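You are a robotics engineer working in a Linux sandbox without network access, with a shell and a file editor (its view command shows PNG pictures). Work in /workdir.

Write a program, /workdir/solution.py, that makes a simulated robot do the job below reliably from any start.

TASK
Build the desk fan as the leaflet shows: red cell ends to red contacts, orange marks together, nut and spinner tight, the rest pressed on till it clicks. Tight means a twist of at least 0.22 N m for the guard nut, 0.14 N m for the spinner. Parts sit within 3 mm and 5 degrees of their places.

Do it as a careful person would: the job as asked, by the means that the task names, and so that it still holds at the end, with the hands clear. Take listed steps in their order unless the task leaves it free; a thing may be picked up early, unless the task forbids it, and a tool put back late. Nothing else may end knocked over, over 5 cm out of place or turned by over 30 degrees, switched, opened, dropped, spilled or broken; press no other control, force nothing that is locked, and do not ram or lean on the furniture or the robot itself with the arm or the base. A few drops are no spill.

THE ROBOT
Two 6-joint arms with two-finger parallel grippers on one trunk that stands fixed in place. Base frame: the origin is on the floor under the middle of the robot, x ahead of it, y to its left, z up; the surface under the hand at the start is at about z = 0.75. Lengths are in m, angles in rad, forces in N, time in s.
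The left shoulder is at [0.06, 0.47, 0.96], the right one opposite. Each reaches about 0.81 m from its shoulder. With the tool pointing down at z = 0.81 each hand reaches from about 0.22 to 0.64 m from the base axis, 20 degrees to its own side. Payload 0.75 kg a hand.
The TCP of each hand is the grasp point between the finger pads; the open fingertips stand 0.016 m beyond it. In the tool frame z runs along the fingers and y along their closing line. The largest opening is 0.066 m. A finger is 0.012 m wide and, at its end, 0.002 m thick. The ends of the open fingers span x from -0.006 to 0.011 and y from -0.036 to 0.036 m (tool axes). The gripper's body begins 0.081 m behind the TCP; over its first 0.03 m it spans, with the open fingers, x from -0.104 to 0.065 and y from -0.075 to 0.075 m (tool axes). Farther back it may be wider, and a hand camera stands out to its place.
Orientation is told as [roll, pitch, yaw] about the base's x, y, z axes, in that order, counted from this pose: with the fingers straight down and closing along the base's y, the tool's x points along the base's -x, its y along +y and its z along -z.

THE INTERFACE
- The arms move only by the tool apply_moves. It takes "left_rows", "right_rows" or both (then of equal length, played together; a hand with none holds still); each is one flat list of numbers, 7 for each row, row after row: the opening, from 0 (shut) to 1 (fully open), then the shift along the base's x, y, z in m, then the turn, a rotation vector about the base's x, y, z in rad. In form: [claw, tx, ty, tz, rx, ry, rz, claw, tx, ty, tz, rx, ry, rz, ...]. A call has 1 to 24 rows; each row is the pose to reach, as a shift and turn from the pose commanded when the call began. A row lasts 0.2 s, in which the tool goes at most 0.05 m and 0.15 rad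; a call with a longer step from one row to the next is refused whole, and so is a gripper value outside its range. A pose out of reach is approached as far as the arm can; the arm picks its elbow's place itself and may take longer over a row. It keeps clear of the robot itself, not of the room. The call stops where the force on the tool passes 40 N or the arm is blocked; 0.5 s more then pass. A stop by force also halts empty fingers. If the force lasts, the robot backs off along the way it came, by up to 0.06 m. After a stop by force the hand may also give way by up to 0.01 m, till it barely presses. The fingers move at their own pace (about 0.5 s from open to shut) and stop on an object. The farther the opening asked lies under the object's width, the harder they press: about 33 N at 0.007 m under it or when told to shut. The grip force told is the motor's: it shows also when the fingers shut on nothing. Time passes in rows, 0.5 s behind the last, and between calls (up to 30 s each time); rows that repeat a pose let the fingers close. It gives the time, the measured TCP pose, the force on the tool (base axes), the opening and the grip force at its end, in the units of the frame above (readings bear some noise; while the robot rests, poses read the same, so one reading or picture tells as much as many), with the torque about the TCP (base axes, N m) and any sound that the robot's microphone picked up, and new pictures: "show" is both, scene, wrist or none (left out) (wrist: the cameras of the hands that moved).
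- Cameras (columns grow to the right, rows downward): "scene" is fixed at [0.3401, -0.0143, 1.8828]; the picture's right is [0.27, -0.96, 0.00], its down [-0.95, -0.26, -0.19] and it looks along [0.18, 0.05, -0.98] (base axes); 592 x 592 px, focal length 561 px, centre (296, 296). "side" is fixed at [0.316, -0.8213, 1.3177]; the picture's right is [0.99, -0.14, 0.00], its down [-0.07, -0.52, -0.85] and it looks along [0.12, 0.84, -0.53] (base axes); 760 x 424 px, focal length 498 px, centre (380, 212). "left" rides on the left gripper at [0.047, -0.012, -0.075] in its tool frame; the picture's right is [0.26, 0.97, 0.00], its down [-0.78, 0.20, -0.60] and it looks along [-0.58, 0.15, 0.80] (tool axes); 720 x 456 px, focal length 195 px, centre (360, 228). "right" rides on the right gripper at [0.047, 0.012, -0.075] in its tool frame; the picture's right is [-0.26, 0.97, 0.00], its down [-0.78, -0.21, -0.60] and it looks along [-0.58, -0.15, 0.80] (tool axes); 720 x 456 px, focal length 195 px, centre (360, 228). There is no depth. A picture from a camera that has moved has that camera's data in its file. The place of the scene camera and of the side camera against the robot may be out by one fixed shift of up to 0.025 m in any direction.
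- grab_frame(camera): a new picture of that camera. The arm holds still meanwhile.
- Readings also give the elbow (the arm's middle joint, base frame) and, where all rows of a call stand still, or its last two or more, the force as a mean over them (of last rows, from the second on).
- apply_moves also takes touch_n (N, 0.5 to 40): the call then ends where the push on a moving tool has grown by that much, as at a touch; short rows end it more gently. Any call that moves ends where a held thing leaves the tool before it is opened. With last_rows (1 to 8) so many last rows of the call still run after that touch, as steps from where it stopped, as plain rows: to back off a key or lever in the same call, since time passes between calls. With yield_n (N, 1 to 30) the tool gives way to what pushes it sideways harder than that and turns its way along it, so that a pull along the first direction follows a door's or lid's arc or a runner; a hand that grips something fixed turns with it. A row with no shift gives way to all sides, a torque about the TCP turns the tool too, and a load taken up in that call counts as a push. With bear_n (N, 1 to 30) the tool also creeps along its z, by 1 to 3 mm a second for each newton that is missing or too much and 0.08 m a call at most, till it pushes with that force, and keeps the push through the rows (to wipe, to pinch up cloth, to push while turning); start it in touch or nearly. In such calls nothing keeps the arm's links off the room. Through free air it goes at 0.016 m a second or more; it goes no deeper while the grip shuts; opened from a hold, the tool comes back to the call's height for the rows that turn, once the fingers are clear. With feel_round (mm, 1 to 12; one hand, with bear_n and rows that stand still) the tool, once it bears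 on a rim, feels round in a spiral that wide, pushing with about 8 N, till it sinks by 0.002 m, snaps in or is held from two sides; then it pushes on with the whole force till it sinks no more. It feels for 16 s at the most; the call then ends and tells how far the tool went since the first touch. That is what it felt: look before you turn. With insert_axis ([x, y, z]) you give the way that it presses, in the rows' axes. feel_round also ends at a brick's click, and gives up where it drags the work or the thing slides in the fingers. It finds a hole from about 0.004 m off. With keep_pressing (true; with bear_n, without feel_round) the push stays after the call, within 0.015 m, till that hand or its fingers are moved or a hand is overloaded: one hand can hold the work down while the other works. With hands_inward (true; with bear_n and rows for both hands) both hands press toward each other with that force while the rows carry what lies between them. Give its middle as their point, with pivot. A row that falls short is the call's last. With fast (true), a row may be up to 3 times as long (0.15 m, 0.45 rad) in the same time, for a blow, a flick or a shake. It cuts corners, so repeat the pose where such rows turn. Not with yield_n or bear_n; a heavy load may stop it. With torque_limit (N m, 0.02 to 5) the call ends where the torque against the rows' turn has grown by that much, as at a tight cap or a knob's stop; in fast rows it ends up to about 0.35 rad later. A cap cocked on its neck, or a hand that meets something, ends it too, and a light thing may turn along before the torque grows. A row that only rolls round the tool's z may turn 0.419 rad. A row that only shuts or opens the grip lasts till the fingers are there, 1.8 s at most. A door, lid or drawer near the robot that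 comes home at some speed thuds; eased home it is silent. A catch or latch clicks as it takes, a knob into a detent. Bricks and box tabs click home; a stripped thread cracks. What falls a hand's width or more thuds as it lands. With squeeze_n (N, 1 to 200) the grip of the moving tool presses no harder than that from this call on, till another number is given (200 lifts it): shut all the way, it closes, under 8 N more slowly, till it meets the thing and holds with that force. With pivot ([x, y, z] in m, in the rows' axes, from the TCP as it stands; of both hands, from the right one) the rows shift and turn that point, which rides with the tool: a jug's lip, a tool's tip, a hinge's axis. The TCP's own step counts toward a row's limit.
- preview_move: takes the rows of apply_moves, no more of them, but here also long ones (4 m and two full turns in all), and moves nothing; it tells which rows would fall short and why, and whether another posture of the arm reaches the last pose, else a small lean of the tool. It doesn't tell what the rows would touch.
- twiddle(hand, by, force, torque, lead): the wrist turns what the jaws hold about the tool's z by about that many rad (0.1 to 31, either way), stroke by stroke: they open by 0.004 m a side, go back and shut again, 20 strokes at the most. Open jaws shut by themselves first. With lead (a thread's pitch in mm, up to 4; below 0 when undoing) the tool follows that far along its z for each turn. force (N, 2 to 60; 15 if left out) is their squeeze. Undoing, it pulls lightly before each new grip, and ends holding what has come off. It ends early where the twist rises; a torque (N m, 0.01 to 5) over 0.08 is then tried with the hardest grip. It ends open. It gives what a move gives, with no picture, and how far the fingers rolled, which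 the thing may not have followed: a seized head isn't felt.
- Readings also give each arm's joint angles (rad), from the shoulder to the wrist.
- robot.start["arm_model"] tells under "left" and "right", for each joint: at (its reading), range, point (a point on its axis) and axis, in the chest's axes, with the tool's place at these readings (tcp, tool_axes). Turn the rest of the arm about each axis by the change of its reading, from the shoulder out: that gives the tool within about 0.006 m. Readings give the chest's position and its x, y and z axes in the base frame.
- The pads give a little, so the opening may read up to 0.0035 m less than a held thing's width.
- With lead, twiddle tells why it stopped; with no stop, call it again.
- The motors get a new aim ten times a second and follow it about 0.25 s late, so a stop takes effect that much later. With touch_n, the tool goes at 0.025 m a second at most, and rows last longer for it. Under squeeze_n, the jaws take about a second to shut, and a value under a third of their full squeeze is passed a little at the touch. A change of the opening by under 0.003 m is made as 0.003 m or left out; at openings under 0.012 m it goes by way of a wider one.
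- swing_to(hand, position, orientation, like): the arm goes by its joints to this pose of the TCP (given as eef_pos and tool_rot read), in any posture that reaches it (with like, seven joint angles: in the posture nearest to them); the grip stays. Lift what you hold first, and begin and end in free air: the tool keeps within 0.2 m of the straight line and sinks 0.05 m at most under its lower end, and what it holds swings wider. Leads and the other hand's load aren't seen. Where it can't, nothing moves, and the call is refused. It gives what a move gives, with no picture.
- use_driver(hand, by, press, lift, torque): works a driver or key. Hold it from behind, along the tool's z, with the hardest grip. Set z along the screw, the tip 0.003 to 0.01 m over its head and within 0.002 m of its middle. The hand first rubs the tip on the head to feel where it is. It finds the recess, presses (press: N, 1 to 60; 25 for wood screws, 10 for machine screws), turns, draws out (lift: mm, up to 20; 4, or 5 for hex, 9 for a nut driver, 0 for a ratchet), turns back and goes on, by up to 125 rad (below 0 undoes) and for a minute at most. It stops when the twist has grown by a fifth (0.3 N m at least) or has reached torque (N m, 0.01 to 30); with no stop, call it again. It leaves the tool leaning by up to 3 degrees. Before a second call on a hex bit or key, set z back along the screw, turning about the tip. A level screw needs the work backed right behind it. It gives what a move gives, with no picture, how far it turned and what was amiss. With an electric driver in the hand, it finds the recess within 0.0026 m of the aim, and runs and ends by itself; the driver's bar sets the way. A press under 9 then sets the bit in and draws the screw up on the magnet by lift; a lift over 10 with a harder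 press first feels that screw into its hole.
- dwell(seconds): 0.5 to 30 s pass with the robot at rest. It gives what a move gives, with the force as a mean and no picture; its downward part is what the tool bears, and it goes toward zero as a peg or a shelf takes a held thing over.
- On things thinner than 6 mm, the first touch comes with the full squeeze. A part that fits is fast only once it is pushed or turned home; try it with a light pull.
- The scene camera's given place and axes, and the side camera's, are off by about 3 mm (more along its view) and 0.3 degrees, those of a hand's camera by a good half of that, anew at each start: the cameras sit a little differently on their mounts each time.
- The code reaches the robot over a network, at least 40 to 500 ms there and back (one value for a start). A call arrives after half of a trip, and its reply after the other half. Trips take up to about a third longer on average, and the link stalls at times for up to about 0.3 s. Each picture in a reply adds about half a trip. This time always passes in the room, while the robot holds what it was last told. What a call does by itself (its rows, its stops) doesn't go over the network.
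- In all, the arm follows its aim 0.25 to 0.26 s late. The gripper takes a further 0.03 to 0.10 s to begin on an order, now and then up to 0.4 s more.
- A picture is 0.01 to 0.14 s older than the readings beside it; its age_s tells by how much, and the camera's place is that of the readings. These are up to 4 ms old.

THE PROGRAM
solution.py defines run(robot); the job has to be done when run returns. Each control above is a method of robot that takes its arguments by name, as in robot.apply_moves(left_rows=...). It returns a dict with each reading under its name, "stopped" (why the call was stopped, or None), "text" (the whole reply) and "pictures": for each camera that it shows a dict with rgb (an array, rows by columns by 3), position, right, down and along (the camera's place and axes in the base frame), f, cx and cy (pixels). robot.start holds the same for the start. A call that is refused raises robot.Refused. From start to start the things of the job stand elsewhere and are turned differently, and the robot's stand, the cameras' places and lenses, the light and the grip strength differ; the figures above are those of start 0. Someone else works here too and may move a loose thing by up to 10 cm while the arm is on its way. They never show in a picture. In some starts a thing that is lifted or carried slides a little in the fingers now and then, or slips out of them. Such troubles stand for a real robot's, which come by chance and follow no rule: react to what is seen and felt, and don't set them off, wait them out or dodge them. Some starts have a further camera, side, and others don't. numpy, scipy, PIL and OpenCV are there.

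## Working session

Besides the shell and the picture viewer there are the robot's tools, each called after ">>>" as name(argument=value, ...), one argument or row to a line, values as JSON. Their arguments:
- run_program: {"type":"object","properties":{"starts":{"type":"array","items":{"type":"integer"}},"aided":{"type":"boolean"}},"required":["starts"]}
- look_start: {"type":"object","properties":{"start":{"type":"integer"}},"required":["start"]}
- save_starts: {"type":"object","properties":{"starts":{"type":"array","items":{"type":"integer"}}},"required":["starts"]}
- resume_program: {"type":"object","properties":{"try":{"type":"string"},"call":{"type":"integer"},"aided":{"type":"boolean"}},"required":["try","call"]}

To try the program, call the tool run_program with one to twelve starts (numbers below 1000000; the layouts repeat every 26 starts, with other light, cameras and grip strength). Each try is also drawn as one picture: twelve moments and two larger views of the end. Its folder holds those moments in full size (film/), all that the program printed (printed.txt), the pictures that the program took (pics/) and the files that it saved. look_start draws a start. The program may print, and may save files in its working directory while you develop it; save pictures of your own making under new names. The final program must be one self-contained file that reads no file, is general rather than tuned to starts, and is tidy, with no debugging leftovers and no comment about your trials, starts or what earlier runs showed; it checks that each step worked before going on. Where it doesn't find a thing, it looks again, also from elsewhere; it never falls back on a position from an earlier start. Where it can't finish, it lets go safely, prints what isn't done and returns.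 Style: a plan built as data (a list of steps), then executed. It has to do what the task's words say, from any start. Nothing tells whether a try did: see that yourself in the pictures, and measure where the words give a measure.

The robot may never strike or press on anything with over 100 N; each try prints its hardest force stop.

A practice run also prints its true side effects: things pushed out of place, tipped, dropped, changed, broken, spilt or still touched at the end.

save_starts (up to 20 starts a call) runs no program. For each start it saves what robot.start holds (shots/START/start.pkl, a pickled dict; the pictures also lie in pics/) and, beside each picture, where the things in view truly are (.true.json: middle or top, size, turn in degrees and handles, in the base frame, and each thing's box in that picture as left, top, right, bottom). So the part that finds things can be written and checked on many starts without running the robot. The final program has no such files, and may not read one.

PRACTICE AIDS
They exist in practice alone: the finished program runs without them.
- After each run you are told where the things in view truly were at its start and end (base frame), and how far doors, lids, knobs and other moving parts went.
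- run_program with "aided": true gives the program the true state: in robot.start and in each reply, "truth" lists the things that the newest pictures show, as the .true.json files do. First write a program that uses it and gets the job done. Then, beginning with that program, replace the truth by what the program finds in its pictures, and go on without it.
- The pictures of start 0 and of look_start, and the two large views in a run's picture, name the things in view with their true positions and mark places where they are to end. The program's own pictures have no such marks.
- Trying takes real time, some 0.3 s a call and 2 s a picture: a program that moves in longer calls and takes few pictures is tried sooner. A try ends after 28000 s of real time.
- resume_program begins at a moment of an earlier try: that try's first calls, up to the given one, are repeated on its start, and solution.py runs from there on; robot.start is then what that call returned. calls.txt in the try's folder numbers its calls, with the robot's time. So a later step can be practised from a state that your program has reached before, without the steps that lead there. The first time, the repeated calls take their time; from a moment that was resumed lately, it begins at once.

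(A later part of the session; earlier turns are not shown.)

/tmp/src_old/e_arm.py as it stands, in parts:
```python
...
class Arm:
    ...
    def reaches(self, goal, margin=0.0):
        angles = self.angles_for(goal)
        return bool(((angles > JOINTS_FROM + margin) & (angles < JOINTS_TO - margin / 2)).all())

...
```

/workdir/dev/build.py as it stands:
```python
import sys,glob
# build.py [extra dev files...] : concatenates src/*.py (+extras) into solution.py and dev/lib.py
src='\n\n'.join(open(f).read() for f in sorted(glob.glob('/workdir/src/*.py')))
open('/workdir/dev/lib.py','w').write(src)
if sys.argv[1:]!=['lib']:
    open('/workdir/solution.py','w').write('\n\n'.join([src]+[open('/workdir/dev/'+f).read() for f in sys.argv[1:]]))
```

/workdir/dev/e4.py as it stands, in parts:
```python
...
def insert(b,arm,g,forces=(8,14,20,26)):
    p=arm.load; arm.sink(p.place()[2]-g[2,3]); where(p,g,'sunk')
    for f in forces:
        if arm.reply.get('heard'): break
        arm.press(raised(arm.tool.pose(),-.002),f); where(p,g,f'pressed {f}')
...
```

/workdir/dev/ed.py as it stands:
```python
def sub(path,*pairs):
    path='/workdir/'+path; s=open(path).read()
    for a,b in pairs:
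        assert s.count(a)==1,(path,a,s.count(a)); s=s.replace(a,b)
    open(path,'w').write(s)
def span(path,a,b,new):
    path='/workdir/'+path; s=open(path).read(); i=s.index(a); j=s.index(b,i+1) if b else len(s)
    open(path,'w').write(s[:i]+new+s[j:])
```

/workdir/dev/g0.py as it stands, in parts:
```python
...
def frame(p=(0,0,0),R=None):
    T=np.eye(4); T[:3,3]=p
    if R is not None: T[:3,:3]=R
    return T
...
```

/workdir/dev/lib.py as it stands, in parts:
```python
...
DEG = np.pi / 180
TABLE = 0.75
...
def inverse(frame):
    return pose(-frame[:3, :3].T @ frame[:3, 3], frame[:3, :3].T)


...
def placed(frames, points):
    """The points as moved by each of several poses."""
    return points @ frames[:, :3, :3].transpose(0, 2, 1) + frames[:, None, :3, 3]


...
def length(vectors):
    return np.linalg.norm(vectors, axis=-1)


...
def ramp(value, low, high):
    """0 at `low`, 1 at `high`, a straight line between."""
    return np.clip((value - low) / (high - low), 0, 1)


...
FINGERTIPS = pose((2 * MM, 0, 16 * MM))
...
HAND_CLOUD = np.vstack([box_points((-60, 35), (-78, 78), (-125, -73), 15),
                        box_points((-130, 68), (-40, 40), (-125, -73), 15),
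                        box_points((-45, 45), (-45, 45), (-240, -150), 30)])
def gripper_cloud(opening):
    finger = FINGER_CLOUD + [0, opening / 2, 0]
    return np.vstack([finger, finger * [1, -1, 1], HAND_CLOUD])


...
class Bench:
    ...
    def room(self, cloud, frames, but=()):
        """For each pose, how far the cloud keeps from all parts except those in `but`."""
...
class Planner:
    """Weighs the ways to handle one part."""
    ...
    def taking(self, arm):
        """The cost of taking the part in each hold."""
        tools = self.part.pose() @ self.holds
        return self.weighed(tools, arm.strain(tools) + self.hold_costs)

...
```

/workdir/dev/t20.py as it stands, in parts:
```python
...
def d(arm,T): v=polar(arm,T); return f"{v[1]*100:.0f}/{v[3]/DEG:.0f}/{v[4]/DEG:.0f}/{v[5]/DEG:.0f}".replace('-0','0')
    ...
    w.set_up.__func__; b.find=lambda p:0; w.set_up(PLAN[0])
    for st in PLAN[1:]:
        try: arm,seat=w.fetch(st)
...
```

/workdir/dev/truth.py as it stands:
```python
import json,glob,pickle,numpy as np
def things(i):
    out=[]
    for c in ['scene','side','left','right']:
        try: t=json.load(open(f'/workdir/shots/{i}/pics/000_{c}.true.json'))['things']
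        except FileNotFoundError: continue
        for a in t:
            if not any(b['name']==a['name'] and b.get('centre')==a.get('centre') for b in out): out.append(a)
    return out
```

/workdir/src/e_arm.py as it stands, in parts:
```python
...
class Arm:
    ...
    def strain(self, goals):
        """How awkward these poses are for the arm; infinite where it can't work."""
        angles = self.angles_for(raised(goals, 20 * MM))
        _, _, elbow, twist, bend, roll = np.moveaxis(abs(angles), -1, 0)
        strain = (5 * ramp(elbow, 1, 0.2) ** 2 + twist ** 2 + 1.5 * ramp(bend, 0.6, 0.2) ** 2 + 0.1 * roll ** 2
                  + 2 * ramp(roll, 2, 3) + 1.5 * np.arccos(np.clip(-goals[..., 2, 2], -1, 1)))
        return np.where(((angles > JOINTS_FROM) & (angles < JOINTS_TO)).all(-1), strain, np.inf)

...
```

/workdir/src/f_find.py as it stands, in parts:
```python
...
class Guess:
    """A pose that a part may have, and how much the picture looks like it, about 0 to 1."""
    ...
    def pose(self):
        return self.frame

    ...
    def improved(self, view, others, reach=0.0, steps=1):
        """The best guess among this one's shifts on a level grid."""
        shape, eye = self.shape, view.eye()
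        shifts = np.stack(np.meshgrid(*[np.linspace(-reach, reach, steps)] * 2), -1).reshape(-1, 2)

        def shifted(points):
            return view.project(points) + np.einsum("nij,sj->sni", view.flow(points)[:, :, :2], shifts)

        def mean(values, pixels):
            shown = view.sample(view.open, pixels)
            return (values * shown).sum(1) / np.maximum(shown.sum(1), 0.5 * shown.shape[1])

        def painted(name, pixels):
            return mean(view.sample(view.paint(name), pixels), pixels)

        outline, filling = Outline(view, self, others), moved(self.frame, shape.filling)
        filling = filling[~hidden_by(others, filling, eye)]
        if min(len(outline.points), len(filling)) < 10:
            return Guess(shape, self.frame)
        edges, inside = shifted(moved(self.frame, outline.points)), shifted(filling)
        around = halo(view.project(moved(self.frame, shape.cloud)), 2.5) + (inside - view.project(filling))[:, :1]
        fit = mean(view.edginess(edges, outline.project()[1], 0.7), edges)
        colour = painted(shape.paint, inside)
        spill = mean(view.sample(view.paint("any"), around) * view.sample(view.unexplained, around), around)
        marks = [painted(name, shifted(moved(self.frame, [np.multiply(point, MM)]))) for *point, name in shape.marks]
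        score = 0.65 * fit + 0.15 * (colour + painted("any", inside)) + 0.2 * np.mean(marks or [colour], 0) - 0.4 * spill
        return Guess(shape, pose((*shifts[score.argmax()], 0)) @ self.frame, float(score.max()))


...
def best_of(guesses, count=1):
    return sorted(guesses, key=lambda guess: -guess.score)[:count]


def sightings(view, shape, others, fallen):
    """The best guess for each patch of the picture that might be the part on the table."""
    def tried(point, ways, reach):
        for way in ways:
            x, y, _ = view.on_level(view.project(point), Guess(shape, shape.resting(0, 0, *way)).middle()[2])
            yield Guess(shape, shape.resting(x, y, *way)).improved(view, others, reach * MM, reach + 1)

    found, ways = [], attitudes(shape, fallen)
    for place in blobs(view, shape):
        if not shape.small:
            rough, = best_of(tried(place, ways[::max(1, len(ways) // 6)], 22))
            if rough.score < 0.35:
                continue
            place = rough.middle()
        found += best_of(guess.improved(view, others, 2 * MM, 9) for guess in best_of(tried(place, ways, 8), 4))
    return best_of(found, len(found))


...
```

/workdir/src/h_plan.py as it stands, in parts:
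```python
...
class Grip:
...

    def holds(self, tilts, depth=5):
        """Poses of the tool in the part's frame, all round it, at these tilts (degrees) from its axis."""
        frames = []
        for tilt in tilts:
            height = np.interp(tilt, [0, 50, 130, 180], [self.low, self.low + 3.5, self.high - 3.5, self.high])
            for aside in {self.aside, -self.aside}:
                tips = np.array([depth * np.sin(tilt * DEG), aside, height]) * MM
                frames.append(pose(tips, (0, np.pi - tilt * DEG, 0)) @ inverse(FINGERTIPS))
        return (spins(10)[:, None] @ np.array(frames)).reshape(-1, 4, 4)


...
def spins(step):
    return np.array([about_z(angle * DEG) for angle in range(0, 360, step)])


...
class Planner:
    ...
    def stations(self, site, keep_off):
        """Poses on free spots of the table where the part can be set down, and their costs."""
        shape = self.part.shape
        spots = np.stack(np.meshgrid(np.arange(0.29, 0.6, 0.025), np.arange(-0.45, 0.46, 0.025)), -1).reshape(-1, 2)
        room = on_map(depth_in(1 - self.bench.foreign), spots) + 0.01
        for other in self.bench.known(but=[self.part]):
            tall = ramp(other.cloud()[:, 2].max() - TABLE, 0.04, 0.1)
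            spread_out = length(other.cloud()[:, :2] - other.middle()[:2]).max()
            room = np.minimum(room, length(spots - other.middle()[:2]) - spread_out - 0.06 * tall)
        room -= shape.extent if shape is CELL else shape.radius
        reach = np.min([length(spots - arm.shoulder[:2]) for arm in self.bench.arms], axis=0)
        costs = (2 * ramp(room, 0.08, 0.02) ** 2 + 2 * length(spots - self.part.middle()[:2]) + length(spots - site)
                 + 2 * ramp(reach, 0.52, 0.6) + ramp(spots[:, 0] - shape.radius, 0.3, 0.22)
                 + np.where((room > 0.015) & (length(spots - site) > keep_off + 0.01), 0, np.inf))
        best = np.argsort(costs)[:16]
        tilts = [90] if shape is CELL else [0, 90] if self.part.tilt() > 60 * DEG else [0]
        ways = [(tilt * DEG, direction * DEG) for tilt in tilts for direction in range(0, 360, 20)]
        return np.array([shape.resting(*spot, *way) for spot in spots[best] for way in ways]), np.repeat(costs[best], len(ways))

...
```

```bash
cd /workdir && cat > /tmp/p.py <<'EOF'
import sys; sys.path.insert(0,'dev')
from ed import *
sub('src/h_plan.py',("np.arange(0.29, 0.6, 0.025)","np.arange(0.29, 0.7, 0.025)"),
("""        reach = np.min([length(spots - arm.shoulder[:2]) for arm in self.bench.arms], axis=0)
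""","""        reaches = np.array([length(spots - arm.shoulder[:2]) for arm in self.bench.arms])
"""),("ramp(reach, 0.52, 0.6)","ramp(reaches.min(0), 0.52, 0.6)"),
("""        best = np.argsort(costs)[:16]
""","""        order = np.argsort(costs)
        at_each_reach = (order[np.unique(np.clip(reach[order], 0.5, 0.74) // 0.02, True)[1]] for reach in reaches)
        best = np.unique(np.concatenate([order[:10], *at_each_reach]))
"""))
sub('src/f_find.py',("    return best_of(found, len(found))","    return best_of(found, len(found))"),
("""        return Guess(shape, pose((*shifts[score.argmax()], 0))""","""        score -= 0.06 * (self.frame[2, 2] < -0.5)
        return Guess(shape, pose((*shifts[score.argmax()], 0))"""))
EOF
python /tmp/p.py && python dev/build.py z0.py && python dev/t20.py "[19,3,11,21]"
```

```text
19 [30.5 -1.5] 2  base l14.0 52/0/0/13>52/0/0/-16; cell linf 68/48/7/-174>57/-47/12/-11; cell l4.4 36/-6/-8/146>54/0/0/-9; whee l3.0 25/2/-8/-72>59/8/0/-2; pod r2.1 63/24/-2/-4>51/24/1/2; nut r2.1 52/0/0/5>52/0/0/2; prop r4.7 71/40/-2/-2>51/40/1/1; dome r3.0 67/32/-1/-2>51/32/1/1; cap l4.4 55/8/0/-1>54/8/0/-3; 5
3 [32.  -1.5] 2  base r7.0 53/0/0/-9>50/0/0/-23; cell l3.0 41/0/0/9>51/0/0/77; cell r9.1 66/30/3/-84>51/-3/10/-163; whee l2.1 43/8/0/-4>56/8/-2/-16; pod r4.2 69/40/-2/-3>52/8/39/78; deep l2.7 65/31/10/16>54/32/0/0; nut r2.2 44/0/0/2>53/0/0/0; prop r2.5 65/32/-2/-3>52/32/0/0; cap l4.7 36/8/-1/-4>55/8/0/-2; 6
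11 [30.5 -3. ] 2  base r11.8 59/4/7/63>48/8/2/13; cell l7.1 39/-10/-19/172>58/6/-5/-37; cell l5.5 50/-2/10/-167>54/0/0/-30; lid l2.3 62/16/3/9>56/12/-11/-43; whee l3.0 33/8/2/15>60/8/0/-1; colu l7.1 72/48/1/1>56/14/46/71; nut r2.0 36/0/0/1>51/0/0/1; cap l5.0 49/8/1/4>56/8/-1/-4; 7
21 [30.5 -1.5] 2  cell r2.6 55/0/0/-69>43/0/0/3; base l9.3 64/23/7/16>58/19/-15/-36; cell l5.2 41/-4/9/-157>56/0/0/-17; cell r3.4 43/0/0/3>55/0/0/110; lid l3.7 67/32/-3/-5>54/30/-12/-20; whee l2.6 37/8/0/-2>59/8/0/-2; nut r2.1 48/0/0/-3>52/0/0/2; dome r2.2 63/24/-2/-5>51/24/1/2; cap l4.4 46/8/1/4>54/8/0/-3; 4
```

```bash
cd /workdir && sed 's/^    for st in PLAN\[1:\]:/    exec(open("\/tmp\/x.py").read())\n    for st in []:/' dev/t20.py > /tmp/t20x.py && cat > /tmp/x.py <<'EOF'
P=Planner(b,b.parts['first cell']); a=b.arms[0]; tk=P.taking(a); tools=P.part.pose()@P.holds; s=a.strain(tools)
print(np.isfinite(tk).sum(),np.isfinite(s).sum())
for k in np.argsort(s)[:12]:
    pts=placed(tools[k:k+1],gripper_cloud(.023))[0]; print(d(a,tools[k]),s[k].round(1),tk[k].round(1),(pts[:,2].min()-TABLE)*1e3,(pts[-len(HAND_CLOUD):,2].min()-TABLE)*1e3,b.room(gripper_cloud(.023),tools[k:k+1],[P.part])*1e3)
EOF
python /tmp/t20x.py "[19]"
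```

```text
0 21
68/48/20/171 3.6 inf -41.84206762877929 -41.84206762877929 [0.]
68/48/20/171 3.6 inf -43.72839890819158 -43.72839890819158 [0.]
68/47/13/179 3.6 inf -36.89132054399802 -36.89132054399802 [0.]
68/47/13/179 3.6 inf -38.86821557075781 -38.86821557075781 [0.]
68/39/13/-179 3.7 inf -17.757510533380927 -17.757510533380927 [0.]
68/39/13/-179 3.7 inf -15.494291013174454 -15.494291013174454 [0.]
68/40/6/-173 3.9 inf -8.81907570571272 -8.81907570571272 [0.]
68/40/6/-173 3.9 inf -11.117209035069632 -11.117209035069632 [0.]
68/50/27/163 4.1 inf -45.248004215987734 -45.248004215987734 [0.]
68/39/21/174 4.2 inf -23.58479861408913 -23.58479861408913 [0.]
68/39/21/174 4.2 inf -21.425259682910315 -21.425259682910315 [0.]
68/48/7/-174 4.2 inf -30.546188906615978 -30.546188906615978 [0.]
19 [30.5 -1.5] 2  base l14.0 52/0/0/13>52/0/0/-16; 1
```

```bash
cd /workdir && cat > /tmp/p.py <<'EOF'
import sys; sys.path.insert(0,'dev')
from ed import *
sub('src/h_plan.py',("""    def holds(self, tilts, depth=5):
        \"\"\"Poses of the tool in the part's frame, all round it, at these tilts (degrees) from its axis.\"\"\"
        frames = []
""","""    def holds(self, tilts, depth=5):
        \"\"\"Poses of the tool in the part's frame, all round it, at these tilts (degrees) from its axis.\"\"\"
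        frames, rolls = [], spins(180 if max(tilts) > 90 else 360)
"""),("frames.append(pose(tips, (0, np.pi - tilt * DEG, 0)) @ inverse(FINGERTIPS))","frames.extend(pose(tips, (0, np.pi - tilt * DEG, 0)) @ rolls @ inverse(FINGERTIPS))"))
EOF
python /tmp/p.py && python dev/build.py z0.py && python dev/t20.py "range(26)" | sed 's/ nut [^;]*;//; s/ cap [^;]*;//; s/ whee [lr][12][^;]*;//; s/ cell [lr]2[^;]*;//g'
```

```text
0 [30.5 -3. ] 1  base l7.0 62/22/-10/-22>57/23/5/12; cell l3.1 53/0/0/-52>52/0/0/86; cell l5.4 40/0/0/51>59/10/-1/-93; lid l3.3 66/32/-1/-1>55/30/-12/-21; colu r3.0 60/16/-1/-2>50/16/0/1; dome r4.2 71/40/-1/-2>50/40/1/1; 3
1 [30.5 -1.5] 2  base l6.5 59/4/-7/-63>54/8/1/4; cell l4.0 27/0/0/18>51/0/0/108; cell l4.2 52/8/-3/-19>58/2/-8/-74; lid l3.5 65/32/1/2>54/4/-32/-83; spin l2.3 44/8/-2/-16>54/8/0/-3; 4
2 [30.5 -1.5] 2  base r3.5 54/0/0/105>54/0/0/-25; cell r3.2 48/0/0/-98>51/0/0/7; cell l3.1 43/0/0/53>51/0/0/65; lid l2.6 62/16/-2/-7>54/4/16/76; spin l2.3 36/8/0/-3>54/8/0/-3; 4
3 [32.  -1.5] 2  base r2.6 53/0/0/-9>53/0/0/8; cell l3.2 41/0/0/9>51/0/0/109; cell l4.8 58/8/0/-1>59/2/-8/-73; pod r4.2 69/40/-2/-3>52/8/39/78; deep l2.7 65/31/10/16>54/32/0/0; prop r2.5 65/32/-2/-3>52/32/0/0; spin r2.1 42/8/0/-3>52/8/0/0; 4
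4 [30.5 -1.5] 3  base r3.4 59/4/-7/-62>56/6/5/37; cell l3.0 45/0/0/9>51/0/0/-72; cell l4.4 32/7/4/32>58/2/-8/-74; colu l8.6 74/48/-3/-3>54/14/47/72; 5
5 [30.5 -1.5] 3  base r2.5 54/0/0/41>51/0/0/4; cell r3.1 24/0/0/-3>48/0/0/-77; cell l3.3 22/0/0/-94>53/0/0/-19; pod r5.4 71/40/-1/-1>52/1/-40/-89; 4
6 [30.5 -1.5] 3  base l3.5 59/4/-7/-63>53/8/-1/-6; cell l3.1 50/0/0/-48>51/0/0/-82; cell l4.6 36/0/0/-7>58/0/0/96; 4
7 [30.5 -1.5] 2  base r5.9 59/4/7/63>47/7/5/35; cell l3.1 43/8/-1/-5>55/8/-2/-17; lid l3.6 67/32/2/3>54/30/-12/-20; spin r2.0 55/0/0/4>52/0/0/2; dome r2.4 65/32/-2/-4>51/32/1/1; 4
8 [30.5 -1.5] 2  base r4.6 42/0/0/-32>49/0/0/25; cell l4.5 37/0/0/0>58/0/0/-112; cell r3.5 57/4/9/-22>53/0/0/16; lid l2.5 62/16/4/13>54/5/-15/-73; colu l7.2 72/48/2/2>54/14/47/72; 5
9 [30.5 -1.5] 3  base r3.5 59/4/7/63>54/7/-3/-25; cell l4.5 29/0/0/6>58/0/0/106; cell l3.0 37/0/0/-34>51/0/0/-72; deep l2.0 59/3/-7/-66>53/8/-1/-5; spin r2.0 55/0/0/-3>52/0/0/2; 4
10 [30.5 -1.5] 1  base r7.1 64/22/-11/-25>48/21/-12/-30; cell l3.0 45/0/0/-10>55/0/0/-7; cell r3.2 51/0/0/-58>55/0/0/-60; lid l3.5 65/31/-8/-13>54/2/32/87; 3
11 [30.5 -3. ] 2  base l5.8 59/4/-7/-63>54/8/-1/-7; cell l3.1 39/0/0/-4>52/0/0/-83; cell l5.3 51/0/0/13>59/10/1/-84; lid l2.5 62/16/-3/-10>56/7/15/65; colu l7.1 72/48/1/1>56/14/46/71; 4
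12 [30.5 -3. ] 2  base l5.1 57/0/0/83>52/0/0/30; cell r3.0 44/0/0/-29>47/0/0/-57; cell l3.1 41/8/2/15>56/8/0/0; lid l3.5 66/31/8/12>56/10/-31/-72; whee l3.5 32/6/-5/-38>60/8/-1/-4; dome r2.1 63/24/0/0>50/24/0/1; 3
13 [30.5 -1.5] 3  cell l3.3 41/0/0/-71>55/0/0/-7; prop r2.7 66/32/0/0>51/32/1/1; 4
14 [30.5 -3. ] 2  base r2.0 50/0/0/76>53/0/0/-26; cell l3.2 44/6/-6/-45>55/8/0/2; cell l3.4 41/0/-8/-87>56/8/1/10; whee l3.4 35/8/0/-2>60/8/-1/-4; colu l6.5 71/40/-1/-2>56/13/-38/-70; 5
15 [30.5 -1.5] 2  base r4.6 60/4/-7/-59>54/8/3/19; cell l3.0 32/0/0/-4>51/0/0/76; cell l4.6 51/0/0/-1>58/0/0/-102; deep l2.5 65/31/-7/-11>54/32/2/4; prop r2.2 64/24/-1/-2>51/24/1/2; 3
16 [30.5 -3. ] 3  base r5.6 57/0/0/-98>53/0/0/28; cell l3.3 52/0/0/108>53/0/0/-51; cell l4.2 37/8/0/-1>59/4/-7/-56; lid l3.3 66/32/2/3>55/27/-17/-30; 4
17 [30.5 -1.5] 2  cell l3.2 47/5/6/50>56/7/-4/-27; prop r3.8 69/40/-1/-1>51/40/1/1; 3
18 [33.5 -1.5] 2  base r6.0 57/0/0/71>47/0/0/77; cell l5.2 51/0/0/-119>55/0/0/16; cell l3.3 35/8/-1/-4>57/7/3/23; lid l5.3 65/23/5/11>56/4/-24/-80; whee l3.2 48/8/0/0>60/8/0/-2; deep l2.6 65/31/7/11>55/32/1/2; prop r2.0 63/24/-2/-3>53/24/0/-1; spin r2.1 52/8/-1/-4>53/8/0/-1; dome r2.3 64/24/1/3>53/24/0/-1; 3
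19 [30.5 -1.5] 2  base r8.0 52/0/0/104>53/0/0/-16; cell l10.0 69/33/-4/13>58/7/31/76; cell l3.0 37/0/0/-33>51/0/0/76; pod r2.1 63/24/-2/-4>51/24/1/2; prop r4.7 71/40/-2/-2>51/40/1/1; dome r3.0 67/32/-1/-2>51/32/1/1; 6
20 [30.5 -1.5] 1  cell r3.1 40/0/0/-87>50/0/0/28; cell l3.6 31/8/1/6>51/0/8/87; pod r2.2 64/24/1/3>51/24/1/2; deep l2.2 59/3/7/65>53/8/1/9; 3
21 [30.5 -1.5] 2  base l7.2 62/21/-12/-30>55/23/6/13; cell l3.1 42/0/0/22>51/0/0/-93; cell l4.6 52/0/0/-6>58/0/0/-93; lid l3.7 67/32/-3/-5>54/8/31/75; dome r2.2 63/24/-2/-5>51/24/1/2; 3
22 [30.5 -1.5] 2  base r6.3 64/22/-9/-22>58/11/22/63; cell l4.0 45/8/1/7>51/-1/8/97; cell l4.7 38/0/0/-70>58/0/0/-83; colu r10.0 75/56/-2/-1>52/1/-56/-89; deep l2.3 63/22/10/23>54/24/0/-1; prop r3.5 68/32/-2/-4>51/32/1/1; 3
23 [30.5 -1.5] 3  base r5.7 53/0/0/-71>54/0/0/19; cell l3.5 46/8/1/7>51/-1/8/97; cell l4.7 40/0/0/57>58/0/0/-83; lid l4.5 69/40/1/1>54/10/39/74; 3
24 [30.5 -1.5] 3  cell l3.2 40/0/0/6>51/0/0/-104; 4
25 [30.5 -1.5] 2  base l2.5 56/0/0/75>53/0/0/10; cell l3.9 36/12/5/-30>55/8/-2/-17; dome r2.4 65/32/0/-1>51/32/1/1; 3
```

>>> run_program(
  starts=[52,53,55,56,57,59,68,70,71,73,74,75],
  aided=true,
)

```text
start 52: the program ran to its end; ended at 194 s after 98 calls; force stops 0; side effects: none; picture: runs/039_start52/film.png
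truly, at the start (base frame, m): desk fan base middle [0.564, 0.05, 0.763], turned -90.0 degrees; deep guard middle [0.651, 0.242, 0.772], turned -178.0 degrees; propeller middle [0.572, -0.34, 0.761], turned 130.0 degrees; battery cell middle [0.441, 0.104, 0.759], turned 8.0 degrees; battery cell middle [0.462, 0.491, 0.759], turned 132.0 degrees; base lid middle [0.722, 0.431, 0.763], turned -112.0 degrees; speed wheel middle [0.421, 0.296, 0.759], turned 41.0 degrees; column middle [0.459, -0.015, 0.793], turned 161.0 degrees; motor pod middle [0.467, -0.091, 0.8], turned -134.0 degrees; guard nut middle [0.381, -0.283, 0.758], turned 36.0 degrees; spinner middle [0.399, -0.211, 0.758], turned -51.0 degrees; domed guard middle [0.678, -0.115, 0.771], turned -88.0 degrees; hub cap middle [0.298, 0.277, 0.759], turned -157.0 degrees; cell rest middle [0.513, 0.295, 0.754], turned -90.0 degrees; cell rest middle [0.513, 0.19, 0.754], turned -90.0 degrees
truly, at the end (base frame, m): desk fan base middle [0.525, 0.003, 0.763], turned -90.0 degrees; deep guard middle [0.651, 0.242, 0.772], turned -178.0 degrees; propeller middle [0.572, -0.34, 0.761], turned 130.0 degrees; battery cell middle [0.441, 0.104, 0.759], turned 8.0 degrees; battery cell middle [0.462, 0.491, 0.759], turned 132.0 degrees; base lid middle [0.722, 0.431, 0.763], turned -112.0 degrees; speed wheel middle [0.421, 0.296, 0.759], turned 41.0 degrees; column middle [0.313, -0.185, 0.793], turned 161.0 degrees; motor pod middle [0.46, -0.138, 0.8], turned -134.0 degrees; guard nut middle [0.381, -0.283, 0.758], turned 36.0 degrees; spinner middle [0.399, -0.211, 0.758], turned -51.0 degrees; domed guard middle [0.678, -0.115, 0.771], turned -88.0 degrees; hub cap middle [0.298, 0.277, 0.759],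 turned -157.0 degrees
base: the base is not where it was
base: there is no way to get hold of the base
base: there is no way to get hold of the base
base: there is no way to get hold of the base
base: there is no way to get hold of the base
base: there is no way to get hold of the base
base: there is no way to get hold of the base
Not done: base, first cell, second cell, lid, speed wheel, column, motor pod, deep guard, guard nut, propeller, spinner, domed guard, hub cap
calls 98 sim 189.7 wall 257 cpu 15

start 53: the program ran to its end; ended at 548 s after 319 calls; force stops 3, the hardest at 48 N; side effects: none; picture: runs/039_start53/film.png
truly, at the start (base frame, m): desk fan base middle [0.514, 0.0, 0.763], turned -90.0 degrees; deep guard middle [0.595, 0.165, 0.772], turned -90.0 degrees; propeller middle [0.504, -0.384, 0.761], turned -137.0 degrees; battery cell middle [0.331, 0.453, 0.759], turned -22.0 degrees; battery cell middle [0.567, 0.37, 0.759], turned -172.0 degrees; base lid middle [0.711, 0.365, 0.763], turned 158.0 degrees; speed wheel middle [0.271, 0.135, 0.759], turned -81.0 degrees; column middle [0.455, -0.134, 0.793], turned -145.0 degrees; motor pod middle [0.307, -0.257, 0.8], turned -8.0 degrees; guard nut middle [0.432, -0.237, 0.758], turned -151.0 degrees; spinner middle [0.348, -0.006, 0.758], turned -160.0 degrees; domed guard middle [0.583, -0.184, 0.771], turned -104.0 degrees; hub cap middle [0.57, 0.289, 0.759], turned -153.0 degrees; cell rest middle [0.463, 0.245, 0.754], turned -90.0 degrees; cell rest middle [0.463, 0.14, 0.754], turned -90.0 degrees
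truly, at the end (base frame, m): desk fan base middle [0.358, 0.384, 0.763], turned -166.0 degrees; deep guard middle [0.595, 0.165, 0.772], turned -90.0 degrees; propeller middle [0.504, -0.384, 0.761], turned -137.0 degrees; battery cell middle [0.349, 0.42, 0.764], turned -167.0 degrees; battery cell middle [0.367, 0.346, 0.764], turned -166.0 degrees; base lid middle [0.357, 0.384, 0.783], turned -161.0 degrees; speed wheel middle [0.271, 0.135, 0.759], turned -81.0 degrees; column middle [0.455, -0.134, 0.793], turned -145.0 degrees; motor pod middle [0.307, -0.257, 0.8], turned -8.0 degrees; guard nut middle [0.432, -0.237, 0.758], turned -151.0 degrees; spinner middle [0.382, 0.132, 0.758], turned -140.0 degrees; domed guard middle [0.583, -0.184, 0.771], turned -104.0 degrees; hub cap middle [0.57, 0.289, 0.759], turned -153.0 degrees
lid: the fan is not where it was
lid: the fan is not where it was
lid: the fan is not where it was
lid: the lid lies askew
lid: the lid lies askew
lid: the fan is not where it was
lid: the lid is not to be seen
Not done: lid, speed wheel, column, motor pod, deep guard, guard nut, propeller, spinner, domed guard, hub cap
calls 319 sim 548.0 wall 680 cpu 29

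start 55: the program ran to its end; ended at 1134 s after 659 calls; force stops 0; side effects: none; picture: runs/039_start55/film.png
truly, at the start (base frame, m): desk fan base middle [0.43, -0.07, 0.763], turned -167.0 degrees; deep guard middle [0.652, 0.134, 0.772], turned 76.0 degrees; propeller middle [0.714, -0.439, 0.761], turned 16.0 degrees; battery cell middle [0.444, 0.339, 0.759], turned -28.0 degrees; battery cell middle [0.47, 0.062, 0.759], turned 136.0 degrees; base lid middle [0.608, 0.391, 0.763], turned -51.0 degrees; speed wheel middle [0.312, 0.083, 0.759], turned -171.0 degrees; column middle [0.476, -0.189, 0.793], turned -166.0 degrees; motor pod middle [0.597, -0.027, 0.8], turned -157.0 degrees; guard nut middle [0.494, -0.397, 0.758], turned -42.0 degrees; spinner middle [0.38, -0.194, 0.758], turned -146.0 degrees; domed guard middle [0.623, -0.252, 0.771], turned 105.0 degrees; hub cap middle [0.417, 0.401, 0.759], turned 63.0 degrees; cell rest middle [0.513, 0.195, 0.754], turned -90.0 degrees; cell rest middle [0.513, 0.09, 0.754], turned -90.0 degrees
truly, at the end (base frame, m): desk fan base middle [0.322, -0.067, 0.763], turned 126.0 degrees; deep guard middle [0.322, -0.068, 0.895], turned -1.0 degrees; propeller middle [0.32, -0.066, 0.907], turned 37.0 degrees; battery cell middle [0.352, -0.046, 0.764], turned 126.0 degrees; battery cell middle [0.29, -0.09, 0.764], turned 126.0 degrees; base lid middle [0.322, -0.067, 0.783], turned 125.0 degrees; speed wheel middle [0.295, -0.03, 0.79], turned -177.0 degrees; column middle [0.321, -0.068, 0.798], turned 159.0 degrees; motor pod middle [0.321, -0.068, 0.88], turned 149.0 degrees; guard nut middle [0.321, -0.068, 0.884], turned -85.0 degrees; spinner middle [0.321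, -0.068, 0.928], turned 143.0 degrees; domed guard middle [0.623, -0.252, 0.771], turned 105.0 degrees; hub cap middle [0.417, 0.401, 0.759], turned 63.0 degrees
motor pod: it found no way there; nothing moved
spinner: the spinner lies askew
spinner: the fingers missed the spinner
spinner: the fingers missed the spinner
spinner: the fingers missed the spinner
spinner: the fingers missed the spinner
spinner: the fingers missed the spinner
spinner: the fingers missed the spinner
Not done: spinner, domed guard, hub cap
calls 658 sim 1134.2 wall 1527 cpu 43

start 56: the program ran to its end; ended at 407 s after 243 calls; force stops 0; side effects: df column is still touched; picture: runs/039_start56/film.png
truly, at the start (base frame, m): desk fan base middle [0.52, -0.004, 0.763], turned -90.0 degrees; deep guard middle [0.6, 0.163, 0.772], turned -89.0 degrees; propeller middle [0.533, -0.339, 0.761], turned 90.0 degrees; battery cell middle [0.398, 0.065, 0.759], turned -172.0 degrees; battery cell middle [0.374, 0.408, 0.759], turned 137.0 degrees; base lid middle [0.574, 0.336, 0.763], turned -89.0 degrees; speed wheel middle [0.378, 0.239, 0.759], turned 35.0 degrees; column middle [0.648, 0.011, 0.793], turned -94.0 degrees; motor pod middle [0.544, -0.46, 0.8], turned -118.0 degrees; guard nut middle [0.304, -0.17, 0.758], turned -154.0 degrees; spinner middle [0.386, -0.184, 0.758], turned 161.0 degrees; domed guard middle [0.602, -0.167, 0.771], turned -92.0 degrees; hub cap middle [0.523, 0.481, 0.759], turned -180.0 degrees; cell rest middle [0.463, 0.14, 0.754], turned -90.0 degrees; cell rest middle [0.463, 0.245, 0.754], turned -90.0 degrees
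truly, at the end (base frame, m): desk fan base middle [0.334, -0.015, 0.763], turned -170.0 degrees; deep guard middle [0.6, 0.163, 0.772], turned -89.0 degrees; propeller middle [0.533, -0.339, 0.761], turned 90.0 degrees; battery cell middle [0.341, -0.054, 0.764], turned -170.0 degrees; battery cell middle [0.327, 0.021, 0.764], turned -170.0 degrees; base lid middle [0.334, -0.015, 0.783], turned -170.0 degrees; speed wheel middle [0.289, -0.025, 0.79], turned -14.0 degrees; column middle [0.073, -0.237, 1.005], turned -31.0 degrees; motor pod middle [0.544, -0.46, 0.8], turned -118.0 degrees; guard nut middle [0.304, -0.17, 0.758], turned -154.0 degrees; spinner middle [0.386, -0.184, 0.758], turned 161.0 degrees; domed guard middle [0.602, -0.167, 0.771], turned -92.0 degrees; hub cap middle [0.523, 0.481, 0.759], turned -180.0 degrees
base: the second cell is not where it was
column: it found no way there; nothing moved
column: it found no way there; nothing moved
column: it found no way there; nothing moved
column: it found no way there; nothing moved
column: it found no way there; nothing moved
column: it found no way there; nothing moved
column: it found no way there; nothing moved
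right arm: it found no way there; nothing moved
Not done: column, motor pod, deep guard, guard nut, propeller, spinner, domed guard, hub cap
calls 235 sim 406.6 wall 526 cpu 20

start 57: the program ran to its end; ended at 582 s after 364 calls; force stops 0; side effects: none; picture: runs/039_start57/film.png
truly, at the start (base frame, m): desk fan base middle [0.464, -0.05, 0.763], turned -90.0 degrees; deep guard middle [0.579, 0.134, 0.772], turned -82.0 degrees; propeller middle [0.644, -0.397, 0.761], turned 75.0 degrees; battery cell middle [0.332, -0.04, 0.759], turned -151.0 degrees; battery cell middle [0.274, 0.441, 0.759], turned 87.0 degrees; base lid middle [0.653, 0.34, 0.763], turned 42.0 degrees; speed wheel middle [0.341, 0.041, 0.759], turned 128.0 degrees; column middle [0.459, -0.397, 0.793], turned -108.0 degrees; motor pod middle [0.63, -0.032, 0.8], turned 19.0 degrees; guard nut middle [0.377, -0.213, 0.758], turned 179.0 degrees; spinner middle [0.276, -0.279, 0.758], turned 33.0 degrees; domed guard middle [0.555, -0.218, 0.771], turned -85.0 degrees; hub cap middle [0.364, 0.364, 0.759], turned -79.0 degrees; cell rest middle [0.413, 0.195, 0.754], turned -90.0 degrees; cell rest middle [0.413, 0.09, 0.754], turned -90.0 degrees
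truly, at the end (base frame, m): desk fan base middle [0.302, -0.016, 0.763], turned -39.0 degrees; deep guard middle [0.579, 0.134, 0.772], turned -82.0 degrees; propeller middle [0.644, -0.397, 0.761], turned 75.0 degrees; battery cell middle [0.279, -0.045, 0.764], turned -39.0 degrees; battery cell middle [0.326, 0.014, 0.764], turned -39.0 degrees; base lid middle [0.302, -0.016, 0.783], turned -38.0 degrees; speed wheel middle [0.312, 0.136, 0.759], turned 129.0 degrees; column middle [0.459, -0.397, 0.793], turned -108.0 degrees; motor pod middle [0.63, -0.032, 0.8], turned 19.0 degrees; guard nut middle [0.377, -0.213, 0.758], turned 179.0 degrees; spinner middle [0.276, -0.279, 0.758], turned 33.0 degrees; domed guard middle [0.555, -0.218, 0.771], turned -85.0 degrees; hub cap middle [0.364, 0.364, 0.759], turned -79.0 degrees; cell rest middle [0.413, 0.195, 0.754], turned -90.0 degrees
lid: the lid lies askew
lid: the fan is not where it was
lid: the fan is not where it was
lid: the fan is not where it was
lid: the fan is not where it was
lid: the lid slipped out of the right hand
lid: the lid lies askew
Not done: lid, speed wheel, column, motor pod, deep guard, guard nut, propeller, spinner, domed guard, hub cap
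calls 364 sim 582.2 wall 723 cpu 34

start 59: the program ran to its end; ended at 595 s after 387 calls; force stops 0; side effects: none; picture: runs/039_start59/film.png
truly, at the start (base frame, m): desk fan base middle [0.514, 0.0, 0.763], turned -90.0 degrees; deep guard middle [0.574, 0.176, 0.772], turned -92.0 degrees; propeller middle [0.552, -0.365, 0.761], turned -169.0 degrees; battery cell middle [0.334, 0.141, 0.762], turned -45.0 degrees; battery cell middle [0.308, 0.342, 0.759], turned -71.0 degrees; base lid middle [0.722, 0.369, 0.763], turned -22.0 degrees; speed wheel middle [0.477, 0.284, 0.759], turned -92.0 degrees; column middle [0.474, -0.244, 0.793], turned 119.0 degrees; motor pod middle [0.351, -0.096, 0.8], turned -129.0 degrees; guard nut middle [0.498, -0.509, 0.758], turned 138.0 degrees; spinner middle [0.471, -0.109, 0.758], turned -13.0 degrees; domed guard middle [0.643, -0.18, 0.771], turned -89.0 degrees; hub cap middle [0.338, 0.487, 0.759], turned -35.0 degrees; cell rest middle [0.363, 0.15, 0.754], turned -98.0 degrees; cell rest middle [0.463, 0.14, 0.754], turned -90.0 degrees
truly, at the end (base frame, m): desk fan base middle [0.292, -0.018, 0.763], turned -60.0 degrees; deep guard middle [0.293, -0.017, 0.895], turned -108.0 degrees; propeller middle [0.552, -0.365, 0.761], turned -169.0 degrees; battery cell middle [0.326, 0.002, 0.764], turned -60.0 degrees; battery cell middle [0.26, -0.037, 0.764], turned -60.0 degrees; base lid middle [0.292, -0.018, 0.783], turned -59.0 degrees; speed wheel middle [0.317, -0.057, 0.79], turned -131.0 degrees; column middle [0.293, -0.018, 0.798], turned 150.0 degrees; motor pod middle [0.293, -0.018, 0.88], turned -108.0 degrees; guard nut middle [0.293, -0.018, 0.892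], turned 172.0 degrees; spinner middle [0.471, -0.109, 0.758], turned -13.0 degrees; domed guard middle [0.643, -0.18, 0.771], turned -89.0 degrees; hub cap middle [0.338, 0.487, 0.759], turned -35.0 degrees; cell rest middle [0.363, 0.15, 0.754], turned -98.0 degrees
guard nut: the fan is not where it was
guard nut: the fan is not where it was
guard nut: the fan is not where it was
guard nut: the fan is not where it was
guard nut: the fan is not where it was
guard nut: the fan is not where it was
guard nut: the fan is not where it was
Not done: guard nut, propeller, spinner, domed guard, hub cap
calls 387 sim 595.2 wall 736 cpu 28

start 68: the program ran to its end; ended at 667 s after 432 calls; force stops 0; side effects: none; picture: runs/039_start68/film.png
truly, at the start (base frame, m): desk fan base middle [0.538, -0.053, 0.763], turned -92.0 degrees; deep guard middle [0.582, 0.132, 0.772], turned -97.0 degrees; propeller middle [0.635, -0.441, 0.761], turned 20.0 degrees; battery cell middle [0.447, 0.119, 0.763], turned 30.0 degrees; battery cell middle [0.366, -0.015, 0.759], turned -158.0 degrees; base lid middle [0.702, 0.322, 0.763], turned -177.0 degrees; speed wheel middle [0.293, 0.094, 0.759], turned -79.0 degrees; column middle [0.409, -0.207, 0.793], turned -69.0 degrees; motor pod middle [0.381, -0.097, 0.8], turned 142.0 degrees; guard nut middle [0.498, -0.396, 0.758], turned 158.0 degrees; spinner middle [0.328, -0.343, 0.758], turned -157.0 degrees; domed guard middle [0.571, -0.221, 0.771], turned -95.0 degrees; hub cap middle [0.462, 0.286, 0.759], turned -123.0 degrees; cell rest middle [0.463, 0.09, 0.754], turned -90.0 degrees; cell rest middle [0.463, 0.195, 0.754], turned -90.0 degrees
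truly, at the end (base frame, m): desk fan base middle [0.313, -0.098, 0.763], turned 157.0 degrees; deep guard middle [0.312, -0.099, 0.895], turned -152.0 degrees; propeller middle [0.635, -0.441, 0.761], turned 20.0 degrees; battery cell middle [0.298, -0.134, 0.764], turned 157.0 degrees; battery cell middle [0.327, -0.064, 0.764], turned 157.0 degrees; base lid middle [0.313, -0.098, 0.783], turned 157.0 degrees; speed wheel middle [0.27, -0.081, 0.79], turned -64.0 degrees; column middle [0.312, -0.099, 0.798], turned -23.0 degrees; motor pod middle [0.312, -0.099, 0.88], turned 178.0 degrees; guard nut middle [0.312, -0.099, 0.892], turned -124.0 degrees; spinner middle [0.328, -0.343, 0.758], turned -157.0 degrees; domed guard middle [0.571, -0.221, 0.771], turned -95.0 degrees; hub cap middle [0.462, 0.286, 0.759], turned -123.0 degrees
base: the site is not clear yet
guard nut: the fan is not where it was
guard nut: the fan is not where it was
guard nut: the fan is not where it was
guard nut: the fan is not where it was
guard nut: the fan is not where it was
guard nut: the fan is not where it was
guard nut: the fan is not where it was
Not done: guard nut, propeller, spinner, domed guard, hub cap
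calls 432 sim 666.8 wall 828 cpu 31

start 70: the program ran to its end; ended at 879 s after 614 calls; force stops 1, the hardest at 42 N; side effects: none; picture: runs/039_start70/film.png
truly, at the start (base frame, m): desk fan base middle [0.528, -0.05, 0.763], turned -91.0 degrees; deep guard middle [0.639, 0.123, 0.772], turned -90.0 degrees; propeller middle [0.682, -0.38, 0.761], turned 2.0 degrees; battery cell middle [0.546, 0.297, 0.759], turned 100.0 degrees; battery cell middle [0.413, 0.066, 0.759], turned -13.0 degrees; base lid middle [0.698, 0.317, 0.763], turned -126.0 degrees; speed wheel middle [0.4, 0.137, 0.759], turned -54.0 degrees; column middle [0.495, -0.215, 0.793], turned -106.0 degrees; motor pod middle [0.517, -0.402, 0.8], turned 67.0 degrees; guard nut middle [0.351, -0.359, 0.758], turned -163.0 degrees; spinner middle [0.578, -0.488, 0.758], turned 22.0 degrees; domed guard middle [0.648, -0.215, 0.771], turned -90.0 degrees; hub cap middle [0.55, 0.39, 0.759], turned -103.0 degrees; cell rest middle [0.513, 0.195, 0.754], turned -90.0 degrees; cell rest middle [0.513, 0.09, 0.754], turned -90.0 degrees
truly, at the end (base frame, m): desk fan base middle [0.296, -0.033, 0.763], turned 154.0 degrees; deep guard middle [0.295, -0.034, 0.895], turned 171.0 degrees; propeller middle [0.294, -0.032, 0.907], turned 46.0 degrees; battery cell middle [0.279, -0.068, 0.764], turned 154.0 degrees; battery cell middle [0.312, 0.0, 0.764], turned 154.0 degrees; base lid middle [0.296, -0.033, 0.783], turned 154.0 degrees; speed wheel middle [0.254, -0.014, 0.79], turned -100.0 degrees; column middle [0.295, -0.034, 0.798], turned -122.0 degrees; motor pod middle [0.295, -0.034, 0.88], turned 71.0 degrees; guard nut middle [0.295, -0.034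, 0.884], turned 178.0 degrees; spinner middle [0.295, -0.034, 0.928], turned 78.0 degrees; domed guard middle [0.295, -0.034, 0.933], turned -53.0 degrees; hub cap middle [0.295, -0.034, 0.956], turned -158.0 degrees
The fan is built.
calls 614 sim 878.6 wall 1322 cpu 39

start 71: the program ran to its end; ended at 509 s after 345 calls; force stops 0; side effects: none; picture: runs/039_start71/film.png
truly, at the start (base frame, m): desk fan base middle [0.343, 0.048, 0.763], turned -71.0 degrees; deep guard middle [0.622, 0.261, 0.772], turned -92.0 degrees; propeller middle [0.756, -0.305, 0.761], turned -133.0 degrees; battery cell middle [0.655, 0.11, 0.759], turned 140.0 degrees; battery cell middle [0.382, 0.3, 0.759], turned -175.0 degrees; base lid middle [0.522, 0.524, 0.763], turned -16.0 degrees; speed wheel middle [0.3, 0.387, 0.759], turned 133.0 degrees; column middle [0.44, -0.19, 0.793], turned 177.0 degrees; motor pod middle [0.613, -0.164, 0.8], turned 113.0 degrees; guard nut middle [0.523, -0.247, 0.758], turned -169.0 degrees; spinner middle [0.315, -0.102, 0.758], turned -19.0 degrees; domed guard middle [0.561, -0.015, 0.771], turned -6.0 degrees; hub cap middle [0.485, 0.115, 0.759], turned 171.0 degrees; cell rest middle [0.463, 0.345, 0.754], turned -90.0 degrees; cell rest middle [0.463, 0.24, 0.754], turned -90.0 degrees; desk fan leaflet middle [0.833, 0.143, 0.883], turned -94.0 degrees
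truly, at the end (base frame, m): desk fan base middle [0.303, -0.008, 0.763], turned 41.0 degrees; deep guard middle [0.622, 0.261, 0.772], turned -92.0 degrees; propeller middle [0.756, -0.305, 0.761], turned -133.0 degrees; battery cell middle [0.326, -0.035, 0.765], turned 41.0 degrees; battery cell middle [0.277, 0.022, 0.764], turned 41.0 degrees; base lid middle [0.303, -0.008, 0.783], turned 46.0 degrees; speed wheel middle [0.3, 0.387, 0.759], turned 133.0 degrees; column middle [0.44, -0.19, 0.793], turned 177.0 degrees; motor pod middle [0.613, -0.164, 0.8], turned 113.0 degrees; guard nut middle [0.523, -0.247, 0.758], turned -169.0 degrees; spinner middle [0.305, -0.249, 0.758], turned -18.0 degrees; domed guard middle [0.561, -0.015, 0.771], turned -6.0 degrees; hub cap middle [0.485, 0.115, 0.759], turned 171.0 degrees
lid: the fan is not where it was
lid: the lid is not where it was
lid: the fan is not where it was
lid: the fan is not where it was
lid: the fan is not where it was
lid: the fan is not where it was
lid: the lid lies askew
Not done: lid, speed wheel, column, motor pod, deep guard, guard nut, propeller, spinner, domed guard, hub cap
calls 345 sim 509.0 wall 659 cpu 33

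start 73: the program ran to its end; ended at 590 s after 399 calls; force stops 0; side effects: none; picture: runs/039_start73/film.png
truly, at the start (base frame, m): desk fan base middle [0.528, 0.001, 0.763], turned -88.0 degrees; deep guard middle [0.582, 0.189, 0.772], turned -100.0 degrees; propeller middle [0.63, -0.396, 0.761], turned 103.0 degrees; battery cell middle [0.31, 0.141, 0.759], turned 105.0 degrees; battery cell middle [0.374, -0.024, 0.759], turned 124.0 degrees; base lid middle [0.729, 0.4, 0.763], turned -10.0 degrees; speed wheel middle [0.35, 0.236, 0.759], turned 23.0 degrees; column middle [0.39, -0.176, 0.793], turned 69.0 degrees; motor pod middle [0.288, -0.373, 0.8], turned -65.0 degrees; guard nut middle [0.499, -0.27, 0.758], turned -172.0 degrees; spinner middle [0.434, -0.387, 0.758], turned 180.0 degrees; domed guard middle [0.622, -0.17, 0.771], turned -87.0 degrees; hub cap middle [0.503, 0.354, 0.759], turned -59.0 degrees; cell rest middle [0.463, 0.245, 0.754], turned -90.0 degrees; cell rest middle [0.463, 0.14, 0.754], turned -90.0 degrees
truly, at the end (base frame, m): desk fan base middle [0.363, -0.087, 0.763], turned -113.0 degrees; deep guard middle [0.364, -0.088, 0.895], turned -173.0 degrees; propeller middle [0.63, -0.396, 0.761], turned 103.0 degrees; battery cell middle [0.399, -0.102, 0.764], turned -113.0 degrees; battery cell middle [0.329, -0.073, 0.764], turned -113.0 degrees; base lid middle [0.363, -0.087, 0.783], turned -111.0 degrees; speed wheel middle [0.347, -0.13, 0.79], turned 43.0 degrees; column middle [0.364, -0.087, 0.798], turned 139.0 degrees; motor pod middle [0.364, -0.087, 0.88], turned 28.0 degrees; guard nut middle [0.364, -0.088, 0.892], turned -94.0 degrees; spinner middle [0.434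, -0.387, 0.758], turned 180.0 degrees; domed guard middle [0.622, -0.17, 0.771], turned -87.0 degrees; hub cap middle [0.503, 0.354, 0.759], turned -59.0 degrees
guard nut: the fan is not where it was
guard nut: the fan is not where it was
guard nut: the fan is not where it was
guard nut: the fan is not where it was
guard nut: the fan is not where it was
guard nut: the fan is not where it was
guard nut: the fan is not where it was
Not done: guard nut, propeller, spinner, domed guard, hub cap
calls 399 sim 589.8 wall 795 cpu 29

start 74: the program ran to its end; ended at 173 s after 87 calls; force stops 0; side effects: df pan is still touched; picture: runs/039_start74/film.png
truly, at the start (base frame, m): desk fan base middle [0.58, -0.045, 0.763], turned -92.0 degrees; deep guard middle [0.664, 0.192, 0.772], turned 85.0 degrees; propeller middle [0.741, -0.377, 0.761], turned 2.0 degrees; battery cell middle [0.415, 0.018, 0.759], turned -140.0 degrees; battery cell middle [0.294, 0.173, 0.759], turned -162.0 degrees; base lid middle [0.666, 0.396, 0.763], turned -88.0 degrees; speed wheel middle [0.406, 0.107, 0.759], turned 83.0 degrees; column middle [0.735, -0.12, 0.793], turned 50.0 degrees; motor pod middle [0.425, -0.196, 0.8], turned -151.0 degrees; guard nut middle [0.544, -0.427, 0.758], turned -46.0 degrees; spinner middle [0.428, -0.478, 0.758], turned -63.0 degrees; domed guard middle [0.556, -0.23, 0.771], turned 180.0 degrees; hub cap middle [0.493, 0.436, 0.759], turned 135.0 degrees; cell rest middle [0.513, 0.09, 0.754], turned -90.0 degrees; cell rest middle [0.513, 0.195, 0.754], turned -90.0 degrees
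truly, at the end (base frame, m): desk fan base middle [0.132, -0.243, 1.004], turned -80.0 degrees; deep guard middle [0.664, 0.192, 0.772], turned 85.0 degrees; propeller middle [0.741, -0.377, 0.761], turned 2.0 degrees; battery cell middle [0.412, 0.245, 0.759], turned 159.0 degrees; battery cell middle [0.294, 0.173, 0.759], turned -162.0 degrees; base lid middle [0.666, 0.396, 0.763], turned -88.0 degrees; speed wheel middle [0.406, 0.107, 0.759], turned 83.0 degrees; column middle [0.735, -0.12, 0.793], turned 50.0 degrees; motor pod middle [0.425, -0.196, 0.8], turned -151.0 degrees; guard nut middle [0.544, -0.427, 0.758], turned -46.0 degrees; spinner middle [0.428, -0.478, 0.758], turned -63.0 degrees; domed guard middle [0.556, -0.23, 0.771], turned 180.0 degrees; hub cap middle [0.493, 0.436, 0.759], turned 135.0 degrees
base: it found no way there; nothing moved
base: it found no way there; nothing moved
base: it found no way there; nothing moved
base: it found no way there; nothing moved
base: it found no way there; nothing moved
base: it found no way there; nothing moved
base: it found no way there; nothing moved
right arm: it found no way there; nothing moved
Not done: base, first cell, second cell, lid, speed wheel, column, motor pod, deep guard, guard nut, propeller, spinner, domed guard, hub cap
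calls 79 sim 172.6 wall 242 cpu 10

start 75: the program ran to its end; ended at 912 s after 640 calls; force stops 0; side effects: none; picture: runs/039_start75/film.png
truly, at the start (base frame, m): desk fan base middle [0.486, -0.058, 0.763], turned -93.0 degrees; deep guard middle [0.586, 0.122, 0.772], turned -90.0 degrees; propeller middle [0.629, -0.502, 0.761], turned -129.0 degrees; battery cell middle [0.497, 0.341, 0.759], turned -24.0 degrees; battery cell middle [0.304, 0.15, 0.759], turned 70.0 degrees; base lid middle [0.739, 0.32, 0.763], turned -34.0 degrees; speed wheel middle [0.392, 0.217, 0.759], turned 16.0 degrees; column middle [0.329, -0.01, 0.793], turned 87.0 degrees; motor pod middle [0.375, -0.471, 0.8], turned 172.0 degrees; guard nut middle [0.358, -0.142, 0.758], turned 92.0 degrees; spinner middle [0.452, -0.244, 0.758], turned -142.0 degrees; domed guard middle [0.582, -0.284, 0.771], turned 83.0 degrees; hub cap middle [0.361, 0.384, 0.759], turned 102.0 degrees; cell rest middle [0.463, 0.195, 0.754], turned -90.0 degrees; cell rest middle [0.463, 0.09, 0.754], turned -90.0 degrees
truly, at the end (base frame, m): desk fan base middle [0.299, -0.058, 0.763], turned 156.0 degrees; deep guard middle [0.299, -0.059, 0.895], turned 145.0 degrees; propeller middle [0.302, -0.059, 0.907], turned -90.0 degrees; battery cell middle [0.283, -0.094, 0.764], turned 156.0 degrees; battery cell middle [0.314, -0.024, 0.764], turned 156.0 degrees; base lid middle [0.299, -0.058, 0.783], turned 157.0 degrees; speed wheel middle [0.257, -0.041, 0.79], turned -49.0 degrees; column middle [0.299, -0.059, 0.798], turned 44.0 degrees; motor pod middle [0.299, -0.059, 0.88], turned -172.0 degrees; guard nut middle [0.299, -0.059, 0.884], turned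 58.0 degrees; spinner middle [0.299, -0.059, 0.928], turned -139.0 degrees; domed guard middle [0.299, -0.059, 0.933], turned 116.0 degrees; hub cap middle [0.299, -0.059, 0.956], turned -15.0 degrees
The fan is built.
calls 640 sim 911.9 wall 1314 cpu 42
```

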